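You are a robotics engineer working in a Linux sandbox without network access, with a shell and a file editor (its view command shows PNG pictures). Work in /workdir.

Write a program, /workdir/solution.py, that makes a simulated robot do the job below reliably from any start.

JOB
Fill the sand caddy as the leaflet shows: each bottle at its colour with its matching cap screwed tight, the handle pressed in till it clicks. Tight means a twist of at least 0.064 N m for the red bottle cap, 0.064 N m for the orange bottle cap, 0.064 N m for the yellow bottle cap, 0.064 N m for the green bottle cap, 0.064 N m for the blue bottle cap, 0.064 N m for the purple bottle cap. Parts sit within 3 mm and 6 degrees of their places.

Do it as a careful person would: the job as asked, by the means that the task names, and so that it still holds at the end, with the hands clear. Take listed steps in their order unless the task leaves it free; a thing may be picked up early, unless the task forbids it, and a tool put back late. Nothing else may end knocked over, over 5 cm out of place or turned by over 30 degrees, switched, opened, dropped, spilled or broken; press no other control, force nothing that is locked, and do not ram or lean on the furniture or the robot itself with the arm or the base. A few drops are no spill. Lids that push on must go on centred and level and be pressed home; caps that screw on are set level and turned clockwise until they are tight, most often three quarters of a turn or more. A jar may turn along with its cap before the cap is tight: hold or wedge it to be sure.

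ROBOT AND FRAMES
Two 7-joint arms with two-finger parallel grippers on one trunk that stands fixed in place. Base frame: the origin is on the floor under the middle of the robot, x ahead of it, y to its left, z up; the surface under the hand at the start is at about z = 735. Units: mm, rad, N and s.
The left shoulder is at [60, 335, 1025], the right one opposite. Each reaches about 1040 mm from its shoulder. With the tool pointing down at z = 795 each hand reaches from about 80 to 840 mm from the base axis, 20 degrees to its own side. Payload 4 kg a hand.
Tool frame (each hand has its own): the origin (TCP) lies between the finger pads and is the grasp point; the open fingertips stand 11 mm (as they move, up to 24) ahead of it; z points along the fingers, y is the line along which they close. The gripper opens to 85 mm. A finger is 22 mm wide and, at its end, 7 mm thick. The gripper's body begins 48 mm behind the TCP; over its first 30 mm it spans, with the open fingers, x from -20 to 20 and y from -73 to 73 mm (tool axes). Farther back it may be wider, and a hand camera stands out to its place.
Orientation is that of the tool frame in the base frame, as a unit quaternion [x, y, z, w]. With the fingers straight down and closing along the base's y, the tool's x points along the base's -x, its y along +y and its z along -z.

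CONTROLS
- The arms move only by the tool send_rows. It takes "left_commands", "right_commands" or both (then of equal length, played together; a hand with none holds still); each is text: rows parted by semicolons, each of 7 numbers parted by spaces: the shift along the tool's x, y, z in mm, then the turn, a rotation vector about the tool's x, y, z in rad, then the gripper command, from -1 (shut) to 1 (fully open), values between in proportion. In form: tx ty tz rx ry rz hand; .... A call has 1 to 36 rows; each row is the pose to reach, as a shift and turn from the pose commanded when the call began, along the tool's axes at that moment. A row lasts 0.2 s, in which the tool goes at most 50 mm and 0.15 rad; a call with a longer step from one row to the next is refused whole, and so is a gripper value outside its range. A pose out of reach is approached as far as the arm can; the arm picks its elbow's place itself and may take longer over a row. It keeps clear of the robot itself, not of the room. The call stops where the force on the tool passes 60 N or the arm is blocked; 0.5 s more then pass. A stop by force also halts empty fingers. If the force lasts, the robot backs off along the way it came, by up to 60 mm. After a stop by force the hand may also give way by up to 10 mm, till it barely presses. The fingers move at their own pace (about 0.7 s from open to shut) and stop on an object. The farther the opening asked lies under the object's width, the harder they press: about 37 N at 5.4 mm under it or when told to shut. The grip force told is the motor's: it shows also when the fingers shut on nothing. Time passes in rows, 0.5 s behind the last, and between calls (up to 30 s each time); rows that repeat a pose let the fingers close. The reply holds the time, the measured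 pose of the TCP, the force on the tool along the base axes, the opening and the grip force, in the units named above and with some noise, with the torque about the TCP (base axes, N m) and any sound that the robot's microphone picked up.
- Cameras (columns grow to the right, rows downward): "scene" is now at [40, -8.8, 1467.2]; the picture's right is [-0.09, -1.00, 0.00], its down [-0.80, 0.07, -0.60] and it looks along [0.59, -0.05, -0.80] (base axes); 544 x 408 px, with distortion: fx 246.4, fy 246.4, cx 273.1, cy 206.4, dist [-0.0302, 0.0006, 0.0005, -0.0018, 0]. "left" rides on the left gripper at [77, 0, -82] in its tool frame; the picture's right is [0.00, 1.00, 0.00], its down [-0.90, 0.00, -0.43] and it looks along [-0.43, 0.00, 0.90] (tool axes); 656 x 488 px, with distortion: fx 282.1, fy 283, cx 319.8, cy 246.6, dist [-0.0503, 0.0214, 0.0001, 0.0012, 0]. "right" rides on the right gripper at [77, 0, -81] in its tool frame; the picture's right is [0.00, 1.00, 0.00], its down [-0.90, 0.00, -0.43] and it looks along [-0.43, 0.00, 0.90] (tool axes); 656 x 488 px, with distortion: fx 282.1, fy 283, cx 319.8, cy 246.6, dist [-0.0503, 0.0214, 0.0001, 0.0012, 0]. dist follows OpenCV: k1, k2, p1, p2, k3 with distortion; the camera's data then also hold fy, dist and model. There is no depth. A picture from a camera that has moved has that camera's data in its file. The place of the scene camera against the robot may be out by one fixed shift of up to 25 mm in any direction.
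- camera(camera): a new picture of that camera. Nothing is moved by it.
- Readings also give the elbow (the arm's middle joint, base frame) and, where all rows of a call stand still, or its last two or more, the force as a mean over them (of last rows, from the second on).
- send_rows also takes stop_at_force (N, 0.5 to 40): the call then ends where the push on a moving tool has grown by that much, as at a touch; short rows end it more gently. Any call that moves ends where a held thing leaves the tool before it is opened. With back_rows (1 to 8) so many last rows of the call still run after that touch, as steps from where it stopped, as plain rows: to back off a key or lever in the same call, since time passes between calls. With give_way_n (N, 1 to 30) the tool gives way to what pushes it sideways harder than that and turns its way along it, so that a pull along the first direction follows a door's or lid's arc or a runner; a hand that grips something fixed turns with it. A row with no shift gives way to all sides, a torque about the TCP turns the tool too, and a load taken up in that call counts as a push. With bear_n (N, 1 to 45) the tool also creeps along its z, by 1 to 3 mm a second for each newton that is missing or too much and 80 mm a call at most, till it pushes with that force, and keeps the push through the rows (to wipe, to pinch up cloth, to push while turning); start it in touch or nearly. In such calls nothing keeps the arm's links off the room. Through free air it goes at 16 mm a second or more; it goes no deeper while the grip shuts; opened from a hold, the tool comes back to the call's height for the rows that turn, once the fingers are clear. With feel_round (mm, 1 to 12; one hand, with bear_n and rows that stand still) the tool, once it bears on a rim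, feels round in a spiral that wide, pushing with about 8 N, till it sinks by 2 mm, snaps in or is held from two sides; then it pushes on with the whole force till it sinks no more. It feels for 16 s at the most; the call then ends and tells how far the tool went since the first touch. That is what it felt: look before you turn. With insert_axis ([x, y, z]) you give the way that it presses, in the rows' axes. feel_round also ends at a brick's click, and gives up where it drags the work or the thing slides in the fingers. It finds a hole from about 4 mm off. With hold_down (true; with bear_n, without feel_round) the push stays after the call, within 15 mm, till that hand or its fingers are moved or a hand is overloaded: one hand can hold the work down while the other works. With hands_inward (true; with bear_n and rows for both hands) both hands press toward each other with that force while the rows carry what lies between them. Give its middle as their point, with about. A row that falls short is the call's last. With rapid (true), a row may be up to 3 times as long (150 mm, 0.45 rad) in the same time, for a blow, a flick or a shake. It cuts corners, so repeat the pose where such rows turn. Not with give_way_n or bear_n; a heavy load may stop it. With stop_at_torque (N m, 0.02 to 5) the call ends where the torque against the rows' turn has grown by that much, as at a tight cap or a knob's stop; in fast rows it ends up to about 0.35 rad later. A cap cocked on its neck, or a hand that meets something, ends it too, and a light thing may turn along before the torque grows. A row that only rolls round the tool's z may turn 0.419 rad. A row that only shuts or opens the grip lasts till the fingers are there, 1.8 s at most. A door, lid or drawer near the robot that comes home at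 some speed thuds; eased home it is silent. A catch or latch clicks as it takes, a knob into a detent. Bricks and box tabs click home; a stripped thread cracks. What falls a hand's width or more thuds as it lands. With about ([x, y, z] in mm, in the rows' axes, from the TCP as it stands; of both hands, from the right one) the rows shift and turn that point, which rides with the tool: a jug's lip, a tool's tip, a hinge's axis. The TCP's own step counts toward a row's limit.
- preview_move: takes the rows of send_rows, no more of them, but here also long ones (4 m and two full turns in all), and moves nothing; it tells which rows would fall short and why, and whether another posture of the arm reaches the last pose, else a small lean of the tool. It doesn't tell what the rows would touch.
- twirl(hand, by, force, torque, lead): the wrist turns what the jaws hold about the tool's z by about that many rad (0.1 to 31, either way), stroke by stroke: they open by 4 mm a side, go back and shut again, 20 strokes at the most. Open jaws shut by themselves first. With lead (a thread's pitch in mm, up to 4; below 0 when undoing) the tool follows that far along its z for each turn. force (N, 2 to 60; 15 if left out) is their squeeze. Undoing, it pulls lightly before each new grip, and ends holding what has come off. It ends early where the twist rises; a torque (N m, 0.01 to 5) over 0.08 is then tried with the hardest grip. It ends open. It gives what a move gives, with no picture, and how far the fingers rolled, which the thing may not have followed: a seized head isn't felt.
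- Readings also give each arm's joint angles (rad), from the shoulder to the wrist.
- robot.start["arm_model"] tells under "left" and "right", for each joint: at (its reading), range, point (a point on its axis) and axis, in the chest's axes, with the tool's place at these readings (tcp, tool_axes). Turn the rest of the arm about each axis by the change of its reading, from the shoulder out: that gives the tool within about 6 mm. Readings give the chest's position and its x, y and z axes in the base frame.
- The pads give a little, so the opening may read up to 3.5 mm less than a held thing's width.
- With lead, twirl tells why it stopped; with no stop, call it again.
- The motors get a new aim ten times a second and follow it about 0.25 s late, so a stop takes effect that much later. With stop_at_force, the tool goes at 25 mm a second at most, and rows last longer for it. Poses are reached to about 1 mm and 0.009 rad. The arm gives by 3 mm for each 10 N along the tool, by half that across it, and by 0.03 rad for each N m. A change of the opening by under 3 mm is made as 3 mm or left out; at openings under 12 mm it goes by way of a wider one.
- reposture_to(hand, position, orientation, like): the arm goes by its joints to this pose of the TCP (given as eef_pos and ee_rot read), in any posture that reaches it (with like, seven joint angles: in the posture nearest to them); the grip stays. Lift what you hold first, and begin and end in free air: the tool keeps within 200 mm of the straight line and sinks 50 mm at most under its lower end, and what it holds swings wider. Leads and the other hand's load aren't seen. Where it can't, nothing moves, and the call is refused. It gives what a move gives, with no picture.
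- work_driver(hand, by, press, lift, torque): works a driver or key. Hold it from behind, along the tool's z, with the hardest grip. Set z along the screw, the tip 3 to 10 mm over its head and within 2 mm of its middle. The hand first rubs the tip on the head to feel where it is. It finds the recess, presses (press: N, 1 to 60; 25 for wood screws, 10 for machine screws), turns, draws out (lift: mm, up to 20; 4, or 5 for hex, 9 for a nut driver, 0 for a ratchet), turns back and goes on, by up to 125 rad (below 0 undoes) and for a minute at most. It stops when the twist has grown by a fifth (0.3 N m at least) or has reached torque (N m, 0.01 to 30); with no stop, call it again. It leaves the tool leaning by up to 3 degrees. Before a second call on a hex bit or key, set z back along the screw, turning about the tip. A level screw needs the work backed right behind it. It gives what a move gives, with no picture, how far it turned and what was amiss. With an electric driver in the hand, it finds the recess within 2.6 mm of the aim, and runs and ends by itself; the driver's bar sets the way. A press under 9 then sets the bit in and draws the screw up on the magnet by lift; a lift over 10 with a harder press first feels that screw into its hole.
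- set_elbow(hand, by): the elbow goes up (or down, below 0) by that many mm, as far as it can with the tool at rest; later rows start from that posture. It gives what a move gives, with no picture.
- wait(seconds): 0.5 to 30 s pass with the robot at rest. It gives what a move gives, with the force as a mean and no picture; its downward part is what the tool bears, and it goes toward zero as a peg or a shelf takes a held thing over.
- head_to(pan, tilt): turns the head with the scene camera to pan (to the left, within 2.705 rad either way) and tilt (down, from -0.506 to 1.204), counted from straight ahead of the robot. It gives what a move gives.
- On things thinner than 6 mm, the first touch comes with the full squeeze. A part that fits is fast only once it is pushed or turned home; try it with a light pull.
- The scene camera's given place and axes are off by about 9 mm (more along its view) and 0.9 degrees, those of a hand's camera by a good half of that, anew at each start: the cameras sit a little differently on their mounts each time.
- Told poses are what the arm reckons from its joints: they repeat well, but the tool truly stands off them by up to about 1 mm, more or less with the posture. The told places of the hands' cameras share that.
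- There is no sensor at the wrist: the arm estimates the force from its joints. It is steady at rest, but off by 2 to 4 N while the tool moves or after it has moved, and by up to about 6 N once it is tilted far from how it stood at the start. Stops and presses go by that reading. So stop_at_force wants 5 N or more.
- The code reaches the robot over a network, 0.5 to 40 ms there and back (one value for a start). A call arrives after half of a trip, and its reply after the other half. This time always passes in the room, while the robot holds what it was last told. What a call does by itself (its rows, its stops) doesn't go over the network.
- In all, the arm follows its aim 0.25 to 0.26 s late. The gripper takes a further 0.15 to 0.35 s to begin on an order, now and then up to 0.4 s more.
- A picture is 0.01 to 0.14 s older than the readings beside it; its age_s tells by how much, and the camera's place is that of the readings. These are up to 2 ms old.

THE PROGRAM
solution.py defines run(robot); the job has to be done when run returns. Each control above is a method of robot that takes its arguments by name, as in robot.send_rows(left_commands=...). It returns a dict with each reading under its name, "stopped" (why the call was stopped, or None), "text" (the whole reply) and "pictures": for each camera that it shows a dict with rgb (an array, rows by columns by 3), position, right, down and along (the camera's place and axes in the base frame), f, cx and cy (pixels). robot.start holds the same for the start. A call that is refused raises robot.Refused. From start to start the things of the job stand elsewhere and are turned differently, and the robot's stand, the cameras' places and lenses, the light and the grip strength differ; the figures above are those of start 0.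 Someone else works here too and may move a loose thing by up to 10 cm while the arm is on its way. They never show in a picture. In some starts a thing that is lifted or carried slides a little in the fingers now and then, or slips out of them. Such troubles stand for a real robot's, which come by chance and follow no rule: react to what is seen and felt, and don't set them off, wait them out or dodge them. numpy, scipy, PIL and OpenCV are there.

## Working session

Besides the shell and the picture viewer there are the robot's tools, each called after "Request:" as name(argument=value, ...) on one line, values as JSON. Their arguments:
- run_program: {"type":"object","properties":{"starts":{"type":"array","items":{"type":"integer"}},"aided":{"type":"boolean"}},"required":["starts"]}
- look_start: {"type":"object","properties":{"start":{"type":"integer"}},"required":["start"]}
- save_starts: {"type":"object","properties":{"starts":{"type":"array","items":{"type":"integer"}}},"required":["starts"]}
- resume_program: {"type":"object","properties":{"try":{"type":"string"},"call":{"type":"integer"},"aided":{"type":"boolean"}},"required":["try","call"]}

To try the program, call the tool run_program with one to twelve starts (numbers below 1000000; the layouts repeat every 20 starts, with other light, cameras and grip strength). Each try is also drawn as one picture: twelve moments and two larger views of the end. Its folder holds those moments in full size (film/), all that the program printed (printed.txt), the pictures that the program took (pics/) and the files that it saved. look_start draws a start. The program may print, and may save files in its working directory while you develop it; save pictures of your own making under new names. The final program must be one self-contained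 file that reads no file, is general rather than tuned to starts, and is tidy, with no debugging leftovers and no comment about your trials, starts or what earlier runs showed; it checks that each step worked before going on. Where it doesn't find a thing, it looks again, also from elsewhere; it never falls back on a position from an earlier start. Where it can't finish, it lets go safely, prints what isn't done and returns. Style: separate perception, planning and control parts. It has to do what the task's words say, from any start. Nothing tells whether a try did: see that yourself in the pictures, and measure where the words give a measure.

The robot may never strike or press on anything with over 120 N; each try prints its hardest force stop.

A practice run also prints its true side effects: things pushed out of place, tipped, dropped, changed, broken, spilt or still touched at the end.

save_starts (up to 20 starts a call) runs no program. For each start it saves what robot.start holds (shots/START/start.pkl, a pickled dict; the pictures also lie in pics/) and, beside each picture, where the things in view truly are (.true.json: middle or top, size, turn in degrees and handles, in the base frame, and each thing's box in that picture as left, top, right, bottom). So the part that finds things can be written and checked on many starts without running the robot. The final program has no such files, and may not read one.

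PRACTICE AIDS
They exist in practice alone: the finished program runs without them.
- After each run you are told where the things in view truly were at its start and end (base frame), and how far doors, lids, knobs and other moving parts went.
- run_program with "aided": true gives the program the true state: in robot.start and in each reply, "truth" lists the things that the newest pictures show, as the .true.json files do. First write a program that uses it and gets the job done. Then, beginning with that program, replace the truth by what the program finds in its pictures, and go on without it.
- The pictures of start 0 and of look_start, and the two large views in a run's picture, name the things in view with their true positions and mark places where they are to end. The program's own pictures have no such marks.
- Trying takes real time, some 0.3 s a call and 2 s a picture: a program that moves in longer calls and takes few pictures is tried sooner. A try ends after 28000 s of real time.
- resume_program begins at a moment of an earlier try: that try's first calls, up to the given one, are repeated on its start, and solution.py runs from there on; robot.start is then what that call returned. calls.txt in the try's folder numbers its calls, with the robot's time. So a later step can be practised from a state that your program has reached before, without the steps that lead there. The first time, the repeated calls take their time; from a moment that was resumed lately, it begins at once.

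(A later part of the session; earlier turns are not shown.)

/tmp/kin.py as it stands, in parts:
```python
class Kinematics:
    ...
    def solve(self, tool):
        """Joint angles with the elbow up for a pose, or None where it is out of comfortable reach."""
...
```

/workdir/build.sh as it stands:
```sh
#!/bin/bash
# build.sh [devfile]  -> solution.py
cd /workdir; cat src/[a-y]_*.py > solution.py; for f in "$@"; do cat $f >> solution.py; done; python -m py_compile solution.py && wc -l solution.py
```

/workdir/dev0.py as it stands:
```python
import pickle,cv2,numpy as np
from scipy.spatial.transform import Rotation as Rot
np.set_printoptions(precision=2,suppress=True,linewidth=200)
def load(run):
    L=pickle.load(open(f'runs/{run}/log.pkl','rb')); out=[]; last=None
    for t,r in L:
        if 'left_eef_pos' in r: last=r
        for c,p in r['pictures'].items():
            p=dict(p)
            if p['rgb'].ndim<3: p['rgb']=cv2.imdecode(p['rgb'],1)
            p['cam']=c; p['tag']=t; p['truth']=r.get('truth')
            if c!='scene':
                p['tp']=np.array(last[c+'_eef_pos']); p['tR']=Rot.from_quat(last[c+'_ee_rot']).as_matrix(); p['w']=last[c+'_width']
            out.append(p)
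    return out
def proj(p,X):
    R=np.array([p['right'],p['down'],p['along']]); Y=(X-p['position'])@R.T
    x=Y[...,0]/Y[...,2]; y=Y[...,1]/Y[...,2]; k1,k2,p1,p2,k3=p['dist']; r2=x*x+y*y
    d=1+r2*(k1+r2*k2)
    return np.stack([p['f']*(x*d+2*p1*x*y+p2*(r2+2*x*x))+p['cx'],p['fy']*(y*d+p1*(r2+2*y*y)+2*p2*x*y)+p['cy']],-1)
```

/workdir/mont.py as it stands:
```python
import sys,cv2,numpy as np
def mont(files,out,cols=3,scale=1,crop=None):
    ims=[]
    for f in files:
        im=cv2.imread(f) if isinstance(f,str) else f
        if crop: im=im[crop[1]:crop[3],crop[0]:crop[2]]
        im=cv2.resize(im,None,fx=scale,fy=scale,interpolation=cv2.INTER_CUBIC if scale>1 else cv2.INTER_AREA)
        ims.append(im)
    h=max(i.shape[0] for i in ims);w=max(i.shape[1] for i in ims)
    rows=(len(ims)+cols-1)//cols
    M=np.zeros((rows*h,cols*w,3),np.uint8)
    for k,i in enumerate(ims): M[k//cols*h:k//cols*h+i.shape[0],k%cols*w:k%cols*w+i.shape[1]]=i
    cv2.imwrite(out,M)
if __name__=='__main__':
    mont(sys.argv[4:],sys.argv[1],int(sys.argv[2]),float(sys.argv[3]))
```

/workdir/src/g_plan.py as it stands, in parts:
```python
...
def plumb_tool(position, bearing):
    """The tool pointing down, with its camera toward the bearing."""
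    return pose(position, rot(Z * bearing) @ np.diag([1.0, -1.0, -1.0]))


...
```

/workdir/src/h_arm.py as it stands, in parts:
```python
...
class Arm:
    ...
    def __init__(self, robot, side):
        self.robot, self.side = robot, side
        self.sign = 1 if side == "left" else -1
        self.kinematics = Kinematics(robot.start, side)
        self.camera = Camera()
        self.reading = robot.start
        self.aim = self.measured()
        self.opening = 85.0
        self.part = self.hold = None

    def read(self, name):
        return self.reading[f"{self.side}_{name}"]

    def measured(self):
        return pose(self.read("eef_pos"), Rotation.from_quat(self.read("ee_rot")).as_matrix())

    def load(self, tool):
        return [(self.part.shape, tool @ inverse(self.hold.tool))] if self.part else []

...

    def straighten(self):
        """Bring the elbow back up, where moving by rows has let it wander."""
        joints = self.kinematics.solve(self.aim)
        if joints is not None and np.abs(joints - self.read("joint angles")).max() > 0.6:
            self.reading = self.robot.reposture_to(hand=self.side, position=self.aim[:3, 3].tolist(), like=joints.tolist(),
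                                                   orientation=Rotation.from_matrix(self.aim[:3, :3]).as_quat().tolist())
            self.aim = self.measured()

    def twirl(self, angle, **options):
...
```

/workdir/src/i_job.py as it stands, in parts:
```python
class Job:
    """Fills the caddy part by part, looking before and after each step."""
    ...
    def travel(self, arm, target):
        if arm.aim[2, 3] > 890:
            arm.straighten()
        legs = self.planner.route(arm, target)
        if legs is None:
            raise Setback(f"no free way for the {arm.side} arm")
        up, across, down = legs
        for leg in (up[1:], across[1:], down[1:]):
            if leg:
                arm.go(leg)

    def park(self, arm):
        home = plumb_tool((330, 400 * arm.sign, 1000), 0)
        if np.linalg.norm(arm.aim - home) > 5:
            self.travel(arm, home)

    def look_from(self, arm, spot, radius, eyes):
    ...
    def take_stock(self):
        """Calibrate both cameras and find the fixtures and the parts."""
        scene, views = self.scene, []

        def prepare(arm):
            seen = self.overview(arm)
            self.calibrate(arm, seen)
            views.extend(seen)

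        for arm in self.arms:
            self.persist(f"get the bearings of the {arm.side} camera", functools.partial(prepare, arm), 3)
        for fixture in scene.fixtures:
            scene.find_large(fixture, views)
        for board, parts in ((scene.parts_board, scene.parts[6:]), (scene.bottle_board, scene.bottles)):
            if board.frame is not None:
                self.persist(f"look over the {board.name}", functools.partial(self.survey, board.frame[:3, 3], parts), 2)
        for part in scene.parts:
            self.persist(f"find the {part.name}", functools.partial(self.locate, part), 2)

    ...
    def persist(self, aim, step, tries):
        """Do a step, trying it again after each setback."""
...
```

Request:
run_program(starts=[4,0,5], aided=true)

```text
start 4: the program ran to its end; ended at 0 s after 0 calls; force stops 0; side effects: none; picture: runs/011_start4/film.png
truly, at the start (base frame, mm): sand caddy middle [552.0, -18.0, 749.0], turned -116.0 degrees; red sand bottle middle [687.0, 243.0, 782.0], turned -42.0 degrees; orange sand bottle middle [486.0, 198.0, 782.0], turned 127.0 degrees; yellow sand bottle middle [609.0, 261.0, 782.0], turned -108.0 degrees; green sand bottle middle [657.0, 176.0, 782.0], turned -90.0 degrees; blue sand bottle middle [491.0, 295.0, 782.0], turned 88.0 degrees; purple sand bottle middle [583.0, 151.0, 782.0], turned -14.0 degrees; white sand funnel middle [670.0, -196.0, 779.0], turned -90.0 degrees; pink sand spoon middle [670.0, -251.0, 797.0], turned -90.0 degrees; teal sand brush middle [670.0, -291.0, 799.0], turned -90.0 degrees; red bottle cap middle [515.0, -271.0, 753.0], turned -90.0 degrees; orange bottle cap middle [599.0, -369.0, 753.0], turned 160.0 degrees; yellow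 bottle cap middle [581.0, -205.0, 753.0], turned -90.0 degrees; green bottle cap middle [485.0, -220.0, 753.0], turned -89.0 degrees; blue bottle cap middle [515.0, -337.0, 753.0], turned -90.0 degrees; purple bottle cap middle [569.0, -298.0, 753.0], turned 79.0 degrees
truly, at the end (base frame, mm): sand caddy middle [552.0, -18.0, 749.0], turned -116.0 degrees; red sand bottle middle [687.0, 243.0, 782.0], turned -42.0 degrees; orange sand bottle middle [486.0, 198.0, 782.0], turned 127.0 degrees; yellow sand bottle middle [609.0, 261.0, 782.0], turned -108.0 degrees; green sand bottle middle [657.0, 176.0, 782.0], turned -90.0 degrees; blue sand bottle middle [491.0, 295.0, 782.0], turned 88.0 degrees; purple sand bottle middle [583.0, 151.0, 782.0], turned -14.0 degrees; white sand funnel middle [670.0, -196.0, 779.0], turned -90.0 degrees; pink sand spoon middle [670.0, -251.0, 797.0], turned -90.0 degrees; teal sand brush middle [670.0, -291.0, 799.0], turned -90.0 degrees; red bottle cap middle [515.0, -271.0, 753.0], turned -90.0 degrees; orange bottle cap middle [599.0, -369.0, 753.0], turned 160.0 degrees; yellow bottle cap middle [581.0, -205.0, 753.0], turned -90.0 degrees; green bottle cap middle [485.0, -220.0, 753.0], turned -89.0 degrees; blue bottle cap middle [515.0, -337.0, 753.0], turned -90.0 degrees; purple bottle cap middle [569.0, -298.0, 753.0], turned 79.0 degrees
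[   0    0.0] take_stock
Trying to get the bearings of the left camera: no free way for the right arm.
Trying to get the bearings of the left camera: no free way for the right arm.
Trying to get the bearings of the left camera: no free way for the right arm.
[   0    0.0] withdraw
Trying to park the right arm: no free way for the right arm.
Trying to park the right arm: no free way for the right arm.
Gave up: could not park the right arm.
Not done: red bottle, orange bottle, yellow bottle, red cap, orange cap, yellow cap, green bottle, blue bottle, purple bottle, green cap, blue cap, purple cap, brush, spoon, funnel, handle.
[   0    0.0] END cpu 1 mem 103 MB

start 0: the program ran to its end; ended at 0 s after 0 calls; force stops 0; side effects: none; picture: runs/011_start0/film.png
truly, at the start (base frame, mm): sand caddy middle [532.0, -5.0, 749.0], turned -3.0 degrees; red sand bottle middle [650.0, 264.0, 782.0], turned 33.0 degrees; orange sand bottle middle [517.0, 173.0, 782.0], turned -90.0 degrees; yellow sand bottle middle [572.0, 273.0, 782.0], turned -28.0 degrees; green sand bottle middle [696.0, 188.0, 782.0], turned -5.0 degrees; blue sand bottle middle [504.0, 284.0, 782.0], turned 14.0 degrees; purple sand bottle middle [595.0, 173.0, 782.0], turned -90.0 degrees; white sand funnel middle [641.0, -202.0, 776.0], turned 167.0 degrees; pink sand spoon middle [670.0, -250.0, 797.0], turned -90.0 degrees; teal sand brush middle [670.0, -290.0, 799.0], turned -90.0 degrees; red bottle cap middle [516.0, -247.0, 753.0], turned -86.0 degrees; orange bottle cap middle [581.0, -336.0, 753.0], turned -90.0 degrees; yellow bottle cap middle [536.0, -183.0, 753.0], turned -48.0 degrees; green bottle cap middle [483.0, -192.0, 753.0], turned 83.0 degrees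; blue bottle cap middle [515.0, -336.0, 753.0], turned -90.0 degrees; purple bottle cap middle [581.0, -289.0, 753.0], turned 119.0 degrees
truly, at the end (base frame, mm): sand caddy middle [532.0, -5.0, 749.0], turned -3.0 degrees; red sand bottle middle [650.0, 264.0, 782.0], turned 33.0 degrees; orange sand bottle middle [517.0, 173.0, 782.0], turned -90.0 degrees; yellow sand bottle middle [572.0, 273.0, 782.0], turned -28.0 degrees; green sand bottle middle [696.0, 188.0, 782.0], turned -5.0 degrees; blue sand bottle middle [504.0, 284.0, 782.0], turned 14.0 degrees; purple sand bottle middle [595.0, 173.0, 782.0], turned -90.0 degrees; white sand funnel middle [641.0, -202.0, 776.0], turned 167.0 degrees; pink sand spoon middle [670.0, -250.0, 797.0], turned -90.0 degrees; teal sand brush middle [670.0, -290.0, 799.0], turned -90.0 degrees; red bottle cap middle [516.0, -247.0, 753.0], turned -86.0 degrees; orange bottle cap middle [581.0, -336.0, 753.0], turned -90.0 degrees; yellow bottle cap middle [536.0, -183.0, 753.0], turned -48.0 degrees; green bottle cap middle [483.0, -192.0, 753.0], turned 83.0 degrees; blue bottle cap middle [515.0, -336.0, 753.0], turned -90.0 degrees; purple bottle cap middle [581.0, -289.0, 753.0], turned 119.0 degrees
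[   0    0.0] take_stock
Trying to get the bearings of the left camera: no free way for the right arm.
Trying to get the bearings of the left camera: no free way for the right arm.
Trying to get the bearings of the left camera: no free way for the right arm.
[   0    0.0] withdraw
Trying to park the left arm: no free way for the left arm.
Trying to park the left arm: no free way for the left arm.
Gave up: could not park the left arm.
Not done: red bottle, orange bottle, yellow bottle, red cap, orange cap, yellow cap, green bottle, blue bottle, purple bottle, green cap, blue cap, purple cap, brush, spoon, funnel, handle.
[   0    0.0] END cpu 1 mem 103 MB

start 5: the program ran to its end; ended at 0 s after 0 calls; force stops 0; side effects: none; picture: runs/011_start5/film.png
truly, at the start (base frame, mm): sand caddy middle [600.0, 31.0, 749.0], turned -99.0 degrees; red sand bottle middle [712.0, 330.0, 782.0], turned -156.0 degrees; orange sand bottle middle [551.0, 243.0, 782.0], turned -18.0 degrees; yellow sand bottle middle [652.0, 346.0, 782.0], turned 92.0 degrees; green sand bottle middle [755.0, 248.0, 782.0], turned -171.0 degrees; blue sand bottle middle [577.0, 401.0, 752.0], turned -9.0 degrees; purple sand bottle middle [665.0, 194.0, 782.0], turned 45.0 degrees; white sand funnel middle [720.0, -145.0, 779.0], turned -90.0 degrees; pink sand spoon middle [720.0, -200.0, 797.0], turned -90.0 degrees; teal sand brush middle [720.0, -240.0, 799.0], turned -90.0 degrees; red bottle cap middle [565.0, -220.0, 753.0], turned -90.0 degrees; orange bottle cap middle [631.0, -286.0, 753.0], turned -90.0 degrees; yellow bottle cap middle [637.0, -136.0, 753.0], turned 13.0 degrees; green bottle cap middle [551.0, -150.0, 753.0], turned 147.0 degrees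; blue bottle cap middle [565.0, -286.0, 753.0], turned -90.0 degrees; purple bottle cap middle [667.0, -203.0, 753.0], turned 23.0 degrees
truly, at the end (base frame, mm): sand caddy middle [600.0, 31.0, 749.0], turned -99.0 degrees; red sand bottle middle [712.0, 330.0, 782.0], turned -156.0 degrees; orange sand bottle middle [551.0, 243.0, 782.0], turned -18.0 degrees; yellow sand bottle middle [652.0, 346.0, 782.0], turned 92.0 degrees; green sand bottle middle [755.0, 248.0, 782.0], turned -171.0 degrees; blue sand bottle middle [577.0, 401.0, 752.0], turned -9.0 degrees; purple sand bottle middle [665.0, 194.0, 782.0], turned 45.0 degrees; white sand funnel middle [720.0, -145.0, 779.0], turned -90.0 degrees; pink sand spoon middle [720.0, -200.0, 797.0], turned -90.0 degrees; teal sand brush middle [720.0, -240.0, 799.0], turned -90.0 degrees; red bottle cap middle [565.0, -220.0, 753.0], turned -90.0 degrees; orange bottle cap middle [631.0, -286.0, 753.0], turned -90.0 degrees; yellow bottle cap middle [637.0, -136.0, 753.0], turned 13.0 degrees; green bottle cap middle [551.0, -150.0, 753.0], turned 147.0 degrees; blue bottle cap middle [565.0, -286.0, 753.0], turned -90.0 degrees; purple bottle cap middle [667.0, -203.0, 753.0], turned 23.0 degrees
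[   0    0.0] take_stock
Trying to get the bearings of the left camera: no free way for the right arm.
Trying to get the bearings of the left camera: no free way for the right arm.
Trying to get the bearings of the left camera: no free way for the right arm.
[   0    0.0] withdraw
Trying to park the right arm: no free way for the right arm.
Trying to park the right arm: no free way for the right arm.
Gave up: could not park the right arm.
Not done: red bottle, orange bottle, yellow bottle, red cap, orange cap, yellow cap, green bottle, blue bottle, purple bottle, green cap, blue cap, purple cap, brush, spoon, funnel, handle.
[   0    0.0] END cpu 1 mem 103 MB
```

```bash
cd /workdir; cat > q1.py <<'EOF'
exec(open('dev2.py').read())
class R: pass
R.start=pickle.load(open('shots/0/start.pkl','rb'))
j=Job(R)
for a in j.arms:
    k=a.kinematics
    print(a.side,k.limits, k.shoulder,k.reach,k.hand_length, k.zero)
    print(k.solve(a.aim), a.read('joint angles'))
    for b in np.arange(-3,3.2,0.5):
        print(b,k.solve(plumb_tool((330, 400 * a.sign, 1000), b)), k.solve(plumb_tool((550, 300 * a.sign, 1000), b)))
print(a.aim)
EOF
OMP_NUM_THREADS=1 python q1.py
```

```text
left [[-3.05 -2.2  -3.05  0.03 -3.05 -2.04 -3.05]
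 [ 3.05  2.2   3.05  2.53  3.05  2.04  3.05]] [  60.4  335.3 1024.9] 735.2545699764704 309.50006462034867 [ 0.09  0.53 -0.49  1.31  0.24  1.36  2.57]
None [0.093, 0.527, -0.487, 1.309, 0.243, 1.363, 2.569]
-3.0 None None
-2.5 None [0.06 0.47 0.   1.4  0.   1.28 2.44]
-2.0 [-0.26 -0.01  0.    2.03  0.    1.12  2.26] [0.06 0.47 0.   1.4  0.   1.28 1.94]
-1.5 [-0.26 -0.01  0.    2.03  0.    1.12  1.76] [0.06 0.47 0.   1.4  0.   1.28 1.44]
-1.0 [-0.26 -0.01  0.    2.03  0.    1.12  1.26] [0.06 0.47 0.   1.4  0.   1.28 0.94]
-0.5 [-0.26 -0.01  0.    2.03  0.    1.12  0.76] [0.06 0.47 0.   1.4  0.   1.28 0.44]
0.0 [-0.26 -0.01  0.    2.03  0.    1.12  0.26] [ 0.06  0.47  0.    1.4   0.    1.28 -0.06]
0.5 [-0.26 -0.01  0.    2.03  0.    1.12 -0.24] [ 0.06  0.47  0.    1.4   0.    1.28 -0.56]
1.0 [-0.26 -0.01  0.    2.03  0.    1.12 -0.74] [ 0.06  0.47  0.    1.4   0.    1.28 -1.06]
1.5 [-0.26 -0.01  0.    2.03  0.    1.12 -1.24] [ 0.06  0.47  0.    1.4   0.    1.28 -1.56]
2.0 [-0.26 -0.01  0.    2.03  0.    1.12 -1.74] [ 0.06  0.47  0.    1.4   0.    1.28 -2.06]
2.5 [-0.26 -0.01  0.    2.03  0.    1.12 -2.24] [ 0.06  0.47  0.    1.4   0.    1.28 -2.56]
3.0 [-0.26 -0.01  0.    2.03  0.    1.12 -2.74] None
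right [[-3.05 -2.2  -3.05  0.03 -3.05 -2.04 -3.05]
 [ 3.05  2.2   3.05  2.53  3.05  2.04  3.05]] [  62.4 -334.9 1024.9] 735.2607681915119 309.5000807754336 [ 0.47  0.57  0.92  1.36 -0.45  1.43 -2.71]
None [0.475, 0.569, 0.922, 1.361, -0.449, 1.426, -2.709]
-3.0 [-0.26 -0.01  0.    2.03  0.    1.12 -2.74] None
-2.5 [-0.26 -0.01  0.    2.03  0.    1.12 -2.24] [ 0.06  0.47  0.    1.4   0.    1.28 -2.56]
-2.0 [-0.26 -0.01  0.    2.03  0.    1.12 -1.74] [ 0.06  0.47  0.    1.4   0.    1.28 -2.06]
-1.5 [-0.26 -0.01  0.    2.03  0.    1.12 -1.24] [ 0.06  0.47  0.    1.4   0.    1.28 -1.56]
-1.0 [-0.26 -0.01  0.    2.03  0.    1.12 -0.74] [ 0.06  0.47  0.    1.4   0.    1.28 -1.06]
-0.5 [-0.26 -0.01  0.    2.03  0.    1.12 -0.24] [ 0.06  0.47  0.    1.4   0.    1.28 -0.56]
0.0 [-0.26 -0.01  0.    2.03  0.    1.12  0.26] [ 0.06  0.47  0.    1.4   0.    1.28 -0.06]
0.5 [-0.26 -0.01  0.    2.03  0.    1.12  0.76] [0.06 0.47 0.   1.4  0.   1.28 0.44]
1.0 [-0.26 -0.01  0.    2.03  0.    1.12  1.26] [0.06 0.47 0.   1.4  0.   1.28 0.94]
1.5 [-0.26 -0.01  0.    2.03  0.    1.12  1.76] [0.06 0.47 0.   1.4  0.   1.28 1.44]
2.0 [-0.26 -0.01  0.    2.03  0.    1.12  2.26] [0.06 0.47 0.   1.4  0.   1.28 1.94]
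2.5 None [0.06 0.47 0.   1.4  0.   1.28 2.44]
3.0 None None
[[  -1.     0.     0.   553.9]
 [   0.     1.     0.  -356.3]
 [   0.     0.    -1.  1019.1]
 [   0.     0.     0.     1. ]]
```

```bash
cd /workdir; python - <<'EOF'
import re
p='src/h_arm.py'; s=open(p).read()
s=s.replace('''    def straighten(self):
        """Bring the elbow back up, where moving by rows has let it wander."""
        joints = self.kinematics.solve(self.aim)
        if joints is not None and np.abs(joints - self.read("joint angles")).max() > 0.6:
            self.reading = self.robot.reposture_to(hand=self.side, position=self.aim[:3, 3].tolist(), like=joints.tolist(),
                                                   orientation=Rotation.from_matrix(self.aim[:3, :3]).as_quat().tolist())
            self.aim = self.measured()
''','''    def straighten(self, tool):
        """Go to a pose in free air with the elbow up, if the arm's posture is far from that."""
        joints = self.kinematics.solve(tool)
        if joints is not None and np.abs(joints - self.read("joint angles")).max() > 0.6:
            self.reading = self.robot.reposture_to(hand=self.side, position=tool[:3, 3].tolist(), like=joints.tolist(),
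                                                   orientation=Rotation.from_matrix(tool[:3, :3]).as_quat().tolist())
            self.aim = self.measured()
''')
s=s.replace('''        self.aim = self.measured()
        self.opening = 85.0
''','''        self.aim = self.measured()
        self.home = plumb_tool((330, 400 * self.sign, 1000), 0)
        self.opening = 85.0
''')
open(p,'w').write(s)
p='src/i_job.py'; s=open(p).read()
s=s.replace("arm.straighten()","arm.straighten(arm.aim)")
s=s.replace('''        home = plumb_tool((330, 400 * arm.sign, 1000), 0)
        if np.linalg.norm(arm.aim - home) > 5:
            self.travel(arm, home)
''','''        if np.linalg.norm(arm.aim - arm.home) > 5:
            self.travel(arm, arm.home)
''')
s=s.replace('''        for arm in self.arms:
            self.persist(f"get the bearings''','''        for arm in self.arms:
            arm.straighten(arm.home)
        for arm in self.arms:
            self.persist(f"get the bearings''')
open(p,'w').write(s)
EOF
./build.sh hook.py
```

```text
1950 solution.py
```

Request:
run_program(starts=[4], aided=true)

```text
start 4: the program ran to its end; ended at 1253 s after 552 calls; force stops 0; side effects: none; picture: runs/012_start4/film.png
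truly, at the start (base frame, mm): sand caddy middle [552.0, -18.0, 749.0], turned -116.0 degrees; red sand bottle middle [687.0, 243.0, 782.0], turned -42.0 degrees; orange sand bottle middle [486.0, 198.0, 782.0], turned 127.0 degrees; yellow sand bottle middle [609.0, 261.0, 782.0], turned -108.0 degrees; green sand bottle middle [657.0, 176.0, 782.0], turned -90.0 degrees; blue sand bottle middle [491.0, 295.0, 782.0], turned 88.0 degrees; purple sand bottle middle [583.0, 151.0, 782.0], turned -14.0 degrees; white sand funnel middle [670.0, -196.0, 779.0], turned -90.0 degrees; pink sand spoon middle [670.0, -251.0, 797.0], turned -90.0 degrees; teal sand brush middle [670.0, -291.0, 799.0], turned -90.0 degrees; red bottle cap middle [515.0, -271.0, 753.0], turned -90.0 degrees; orange bottle cap middle [599.0, -369.0, 753.0], turned 160.0 degrees; yellow bottle cap middle [581.0, -205.0, 753.0], turned -90.0 degrees; green bottle cap middle [485.0, -220.0, 753.0], turned -89.0 degrees; blue bottle cap middle [515.0, -337.0, 753.0], turned -90.0 degrees; purple bottle cap middle [569.0, -298.0, 753.0], turned 79.0 degrees
truly, at the end (base frame, mm): sand caddy middle [553.0, -17.0, 749.0], turned -116.0 degrees; red sand bottle middle [628.0, 20.0, 780.0], turned -24.0 degrees; orange sand bottle middle [600.0, -39.0, 780.0], turned 155.0 degrees; yellow sand bottle middle [571.0, -99.0, 780.0], turned -115.0 degrees; green sand bottle middle [535.0, 65.0, 780.0], turned -116.0 degrees; blue sand bottle middle [506.0, 5.0, 780.0], turned 64.0 degrees; purple sand bottle middle [477.0, -54.0, 780.0], turned -25.0 degrees; white sand funnel middle [582.0, 43.0, 773.0], turned -104.0 degrees; pink sand spoon middle [531.0, -64.0, 791.0], turned -116.0 degrees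; teal sand brush middle [516.0, -94.0, 793.0], turned -152.0 degrees; red bottle cap middle [628.0, 20.0, 812.0], turned -73.0 degrees; orange bottle cap middle [600.0, -39.0, 812.0], turned -153.0 degrees; yellow bottle cap middle [571.0, -99.0, 812.0], turned -88.0 degrees; green bottle cap middle [535.0, 65.0, 812.0], turned -74.0 degrees; blue bottle cap middle [506.0, 5.0, 812.0], turned -61.0 degrees; purple bottle cap middle [477.0, -54.0, 812.0], turned 80.0 degrees
2.4 -16.7 809.4] up1.00 h-117
[ 498 1167.8]   grip -> width 0.0 force 24.4
[ 501 1174.4]   feel -> short 13.2 f [-8.4 -5.8 33.6]
Trying to put in the handle: the right arm did not get there: it fell short.
[ 502 1175.9] install handle
[ 502 1175.9]  press_home handle
[ 504 1177.1]   inspect -> handle 1.10 [552.  -17.4 807.1] up1.00 h-117
[ 505 1178.8]   grip -> width 0.0 force 22.1
[ 508 1184.9]   feel -> short 13.1 f [-11.6  -8.9  38.3]
Trying to put in the handle: the right arm did not get there: it fell short.
[ 509 1186.2] install handle
[ 509 1186.2]  press_home handle
[ 511 1187.5]   inspect -> handle 3.41 [552.7 -16.2 809.4] up1.00 h-117
[ 512 1189.1]   grip -> width 0.0 force 22.1
[ 515 1195.7]   feel -> short 13.3 f [-8.  -4.5 33.8]
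Trying to put in the handle: the right arm did not get there: it fell short.
[ 516 1197.2] install handle
[ 516 1197.2]  press_home handle
[ 518 1198.4]   inspect -> handle 0.66 [552.4 -17.2 806.7] up1.00 h-117
[ 519 1199.9]   grip -> width 0.0 force 23.9
[ 522 1205.8]   feel -> short 12.9 f [-7.4 -4.5 37.4]
Trying to put in the handle: the right arm did not get there: it fell short.
[ 523 1207.2] install handle
[ 523 1207.2]  press_home handle
[ 525 1208.4]   inspect -> handle 2.89 [552.6 -16.3 808.9] up1.00 h-117
[ 526 1210.1]   grip -> width 0.0 force 24.6
[ 529 1216.5]   feel -> short 13.1 f [-10.   -7.6  34.2]
Trying to put in the handle: the right arm did not get there: it fell short.
[ 530 1217.8] install handle
[ 530 1217.8]  press_home handle
[ 532 1219.1]   inspect -> handle 3.69 [553.3 -15.9 809.7] up1.00 h-117
[ 533 1220.7]   grip -> width 0.0 force 21.4
[ 536 1227.3]   feel -> short 12.9 f [-8.4 -3.9 33.2]
Trying to put in the handle: the right arm did not get there: it fell short.
[ 537 1228.6] install handle
[ 537 1228.6]  press_home handle
[ 539 1229.9]   inspect -> handle 0.96 [552.6 -16.6 807. ] up1.00 h-117
[ 540 1231.5]   grip -> width 0.0 force 21.9
[ 543 1237.6]   feel -> short 13.1 f [-11.5  -7.5  36.1]
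Trying to put in the handle: the right arm did not get there: it fell short.
[ 544 1238.9] install handle
[ 544 1238.9]  press_home handle
[ 546 1240.2]   inspect -> handle 1.04 [552.9 -16.9 807. ] up1.00 h-117
[ 547 1241.8]   grip -> width 0.0 force 24.2
[ 550 1248.0]   feel -> short 12.9 f [-9.7 -5.7 36.2]
Trying to put in the handle: the right arm did not get there: it fell short.
[ 551 1249.5] withdraw
Gave up: could not put in the handle.
Not done: handle.
[ 552 1252.9] END cpu 78 mem 238 MB
```

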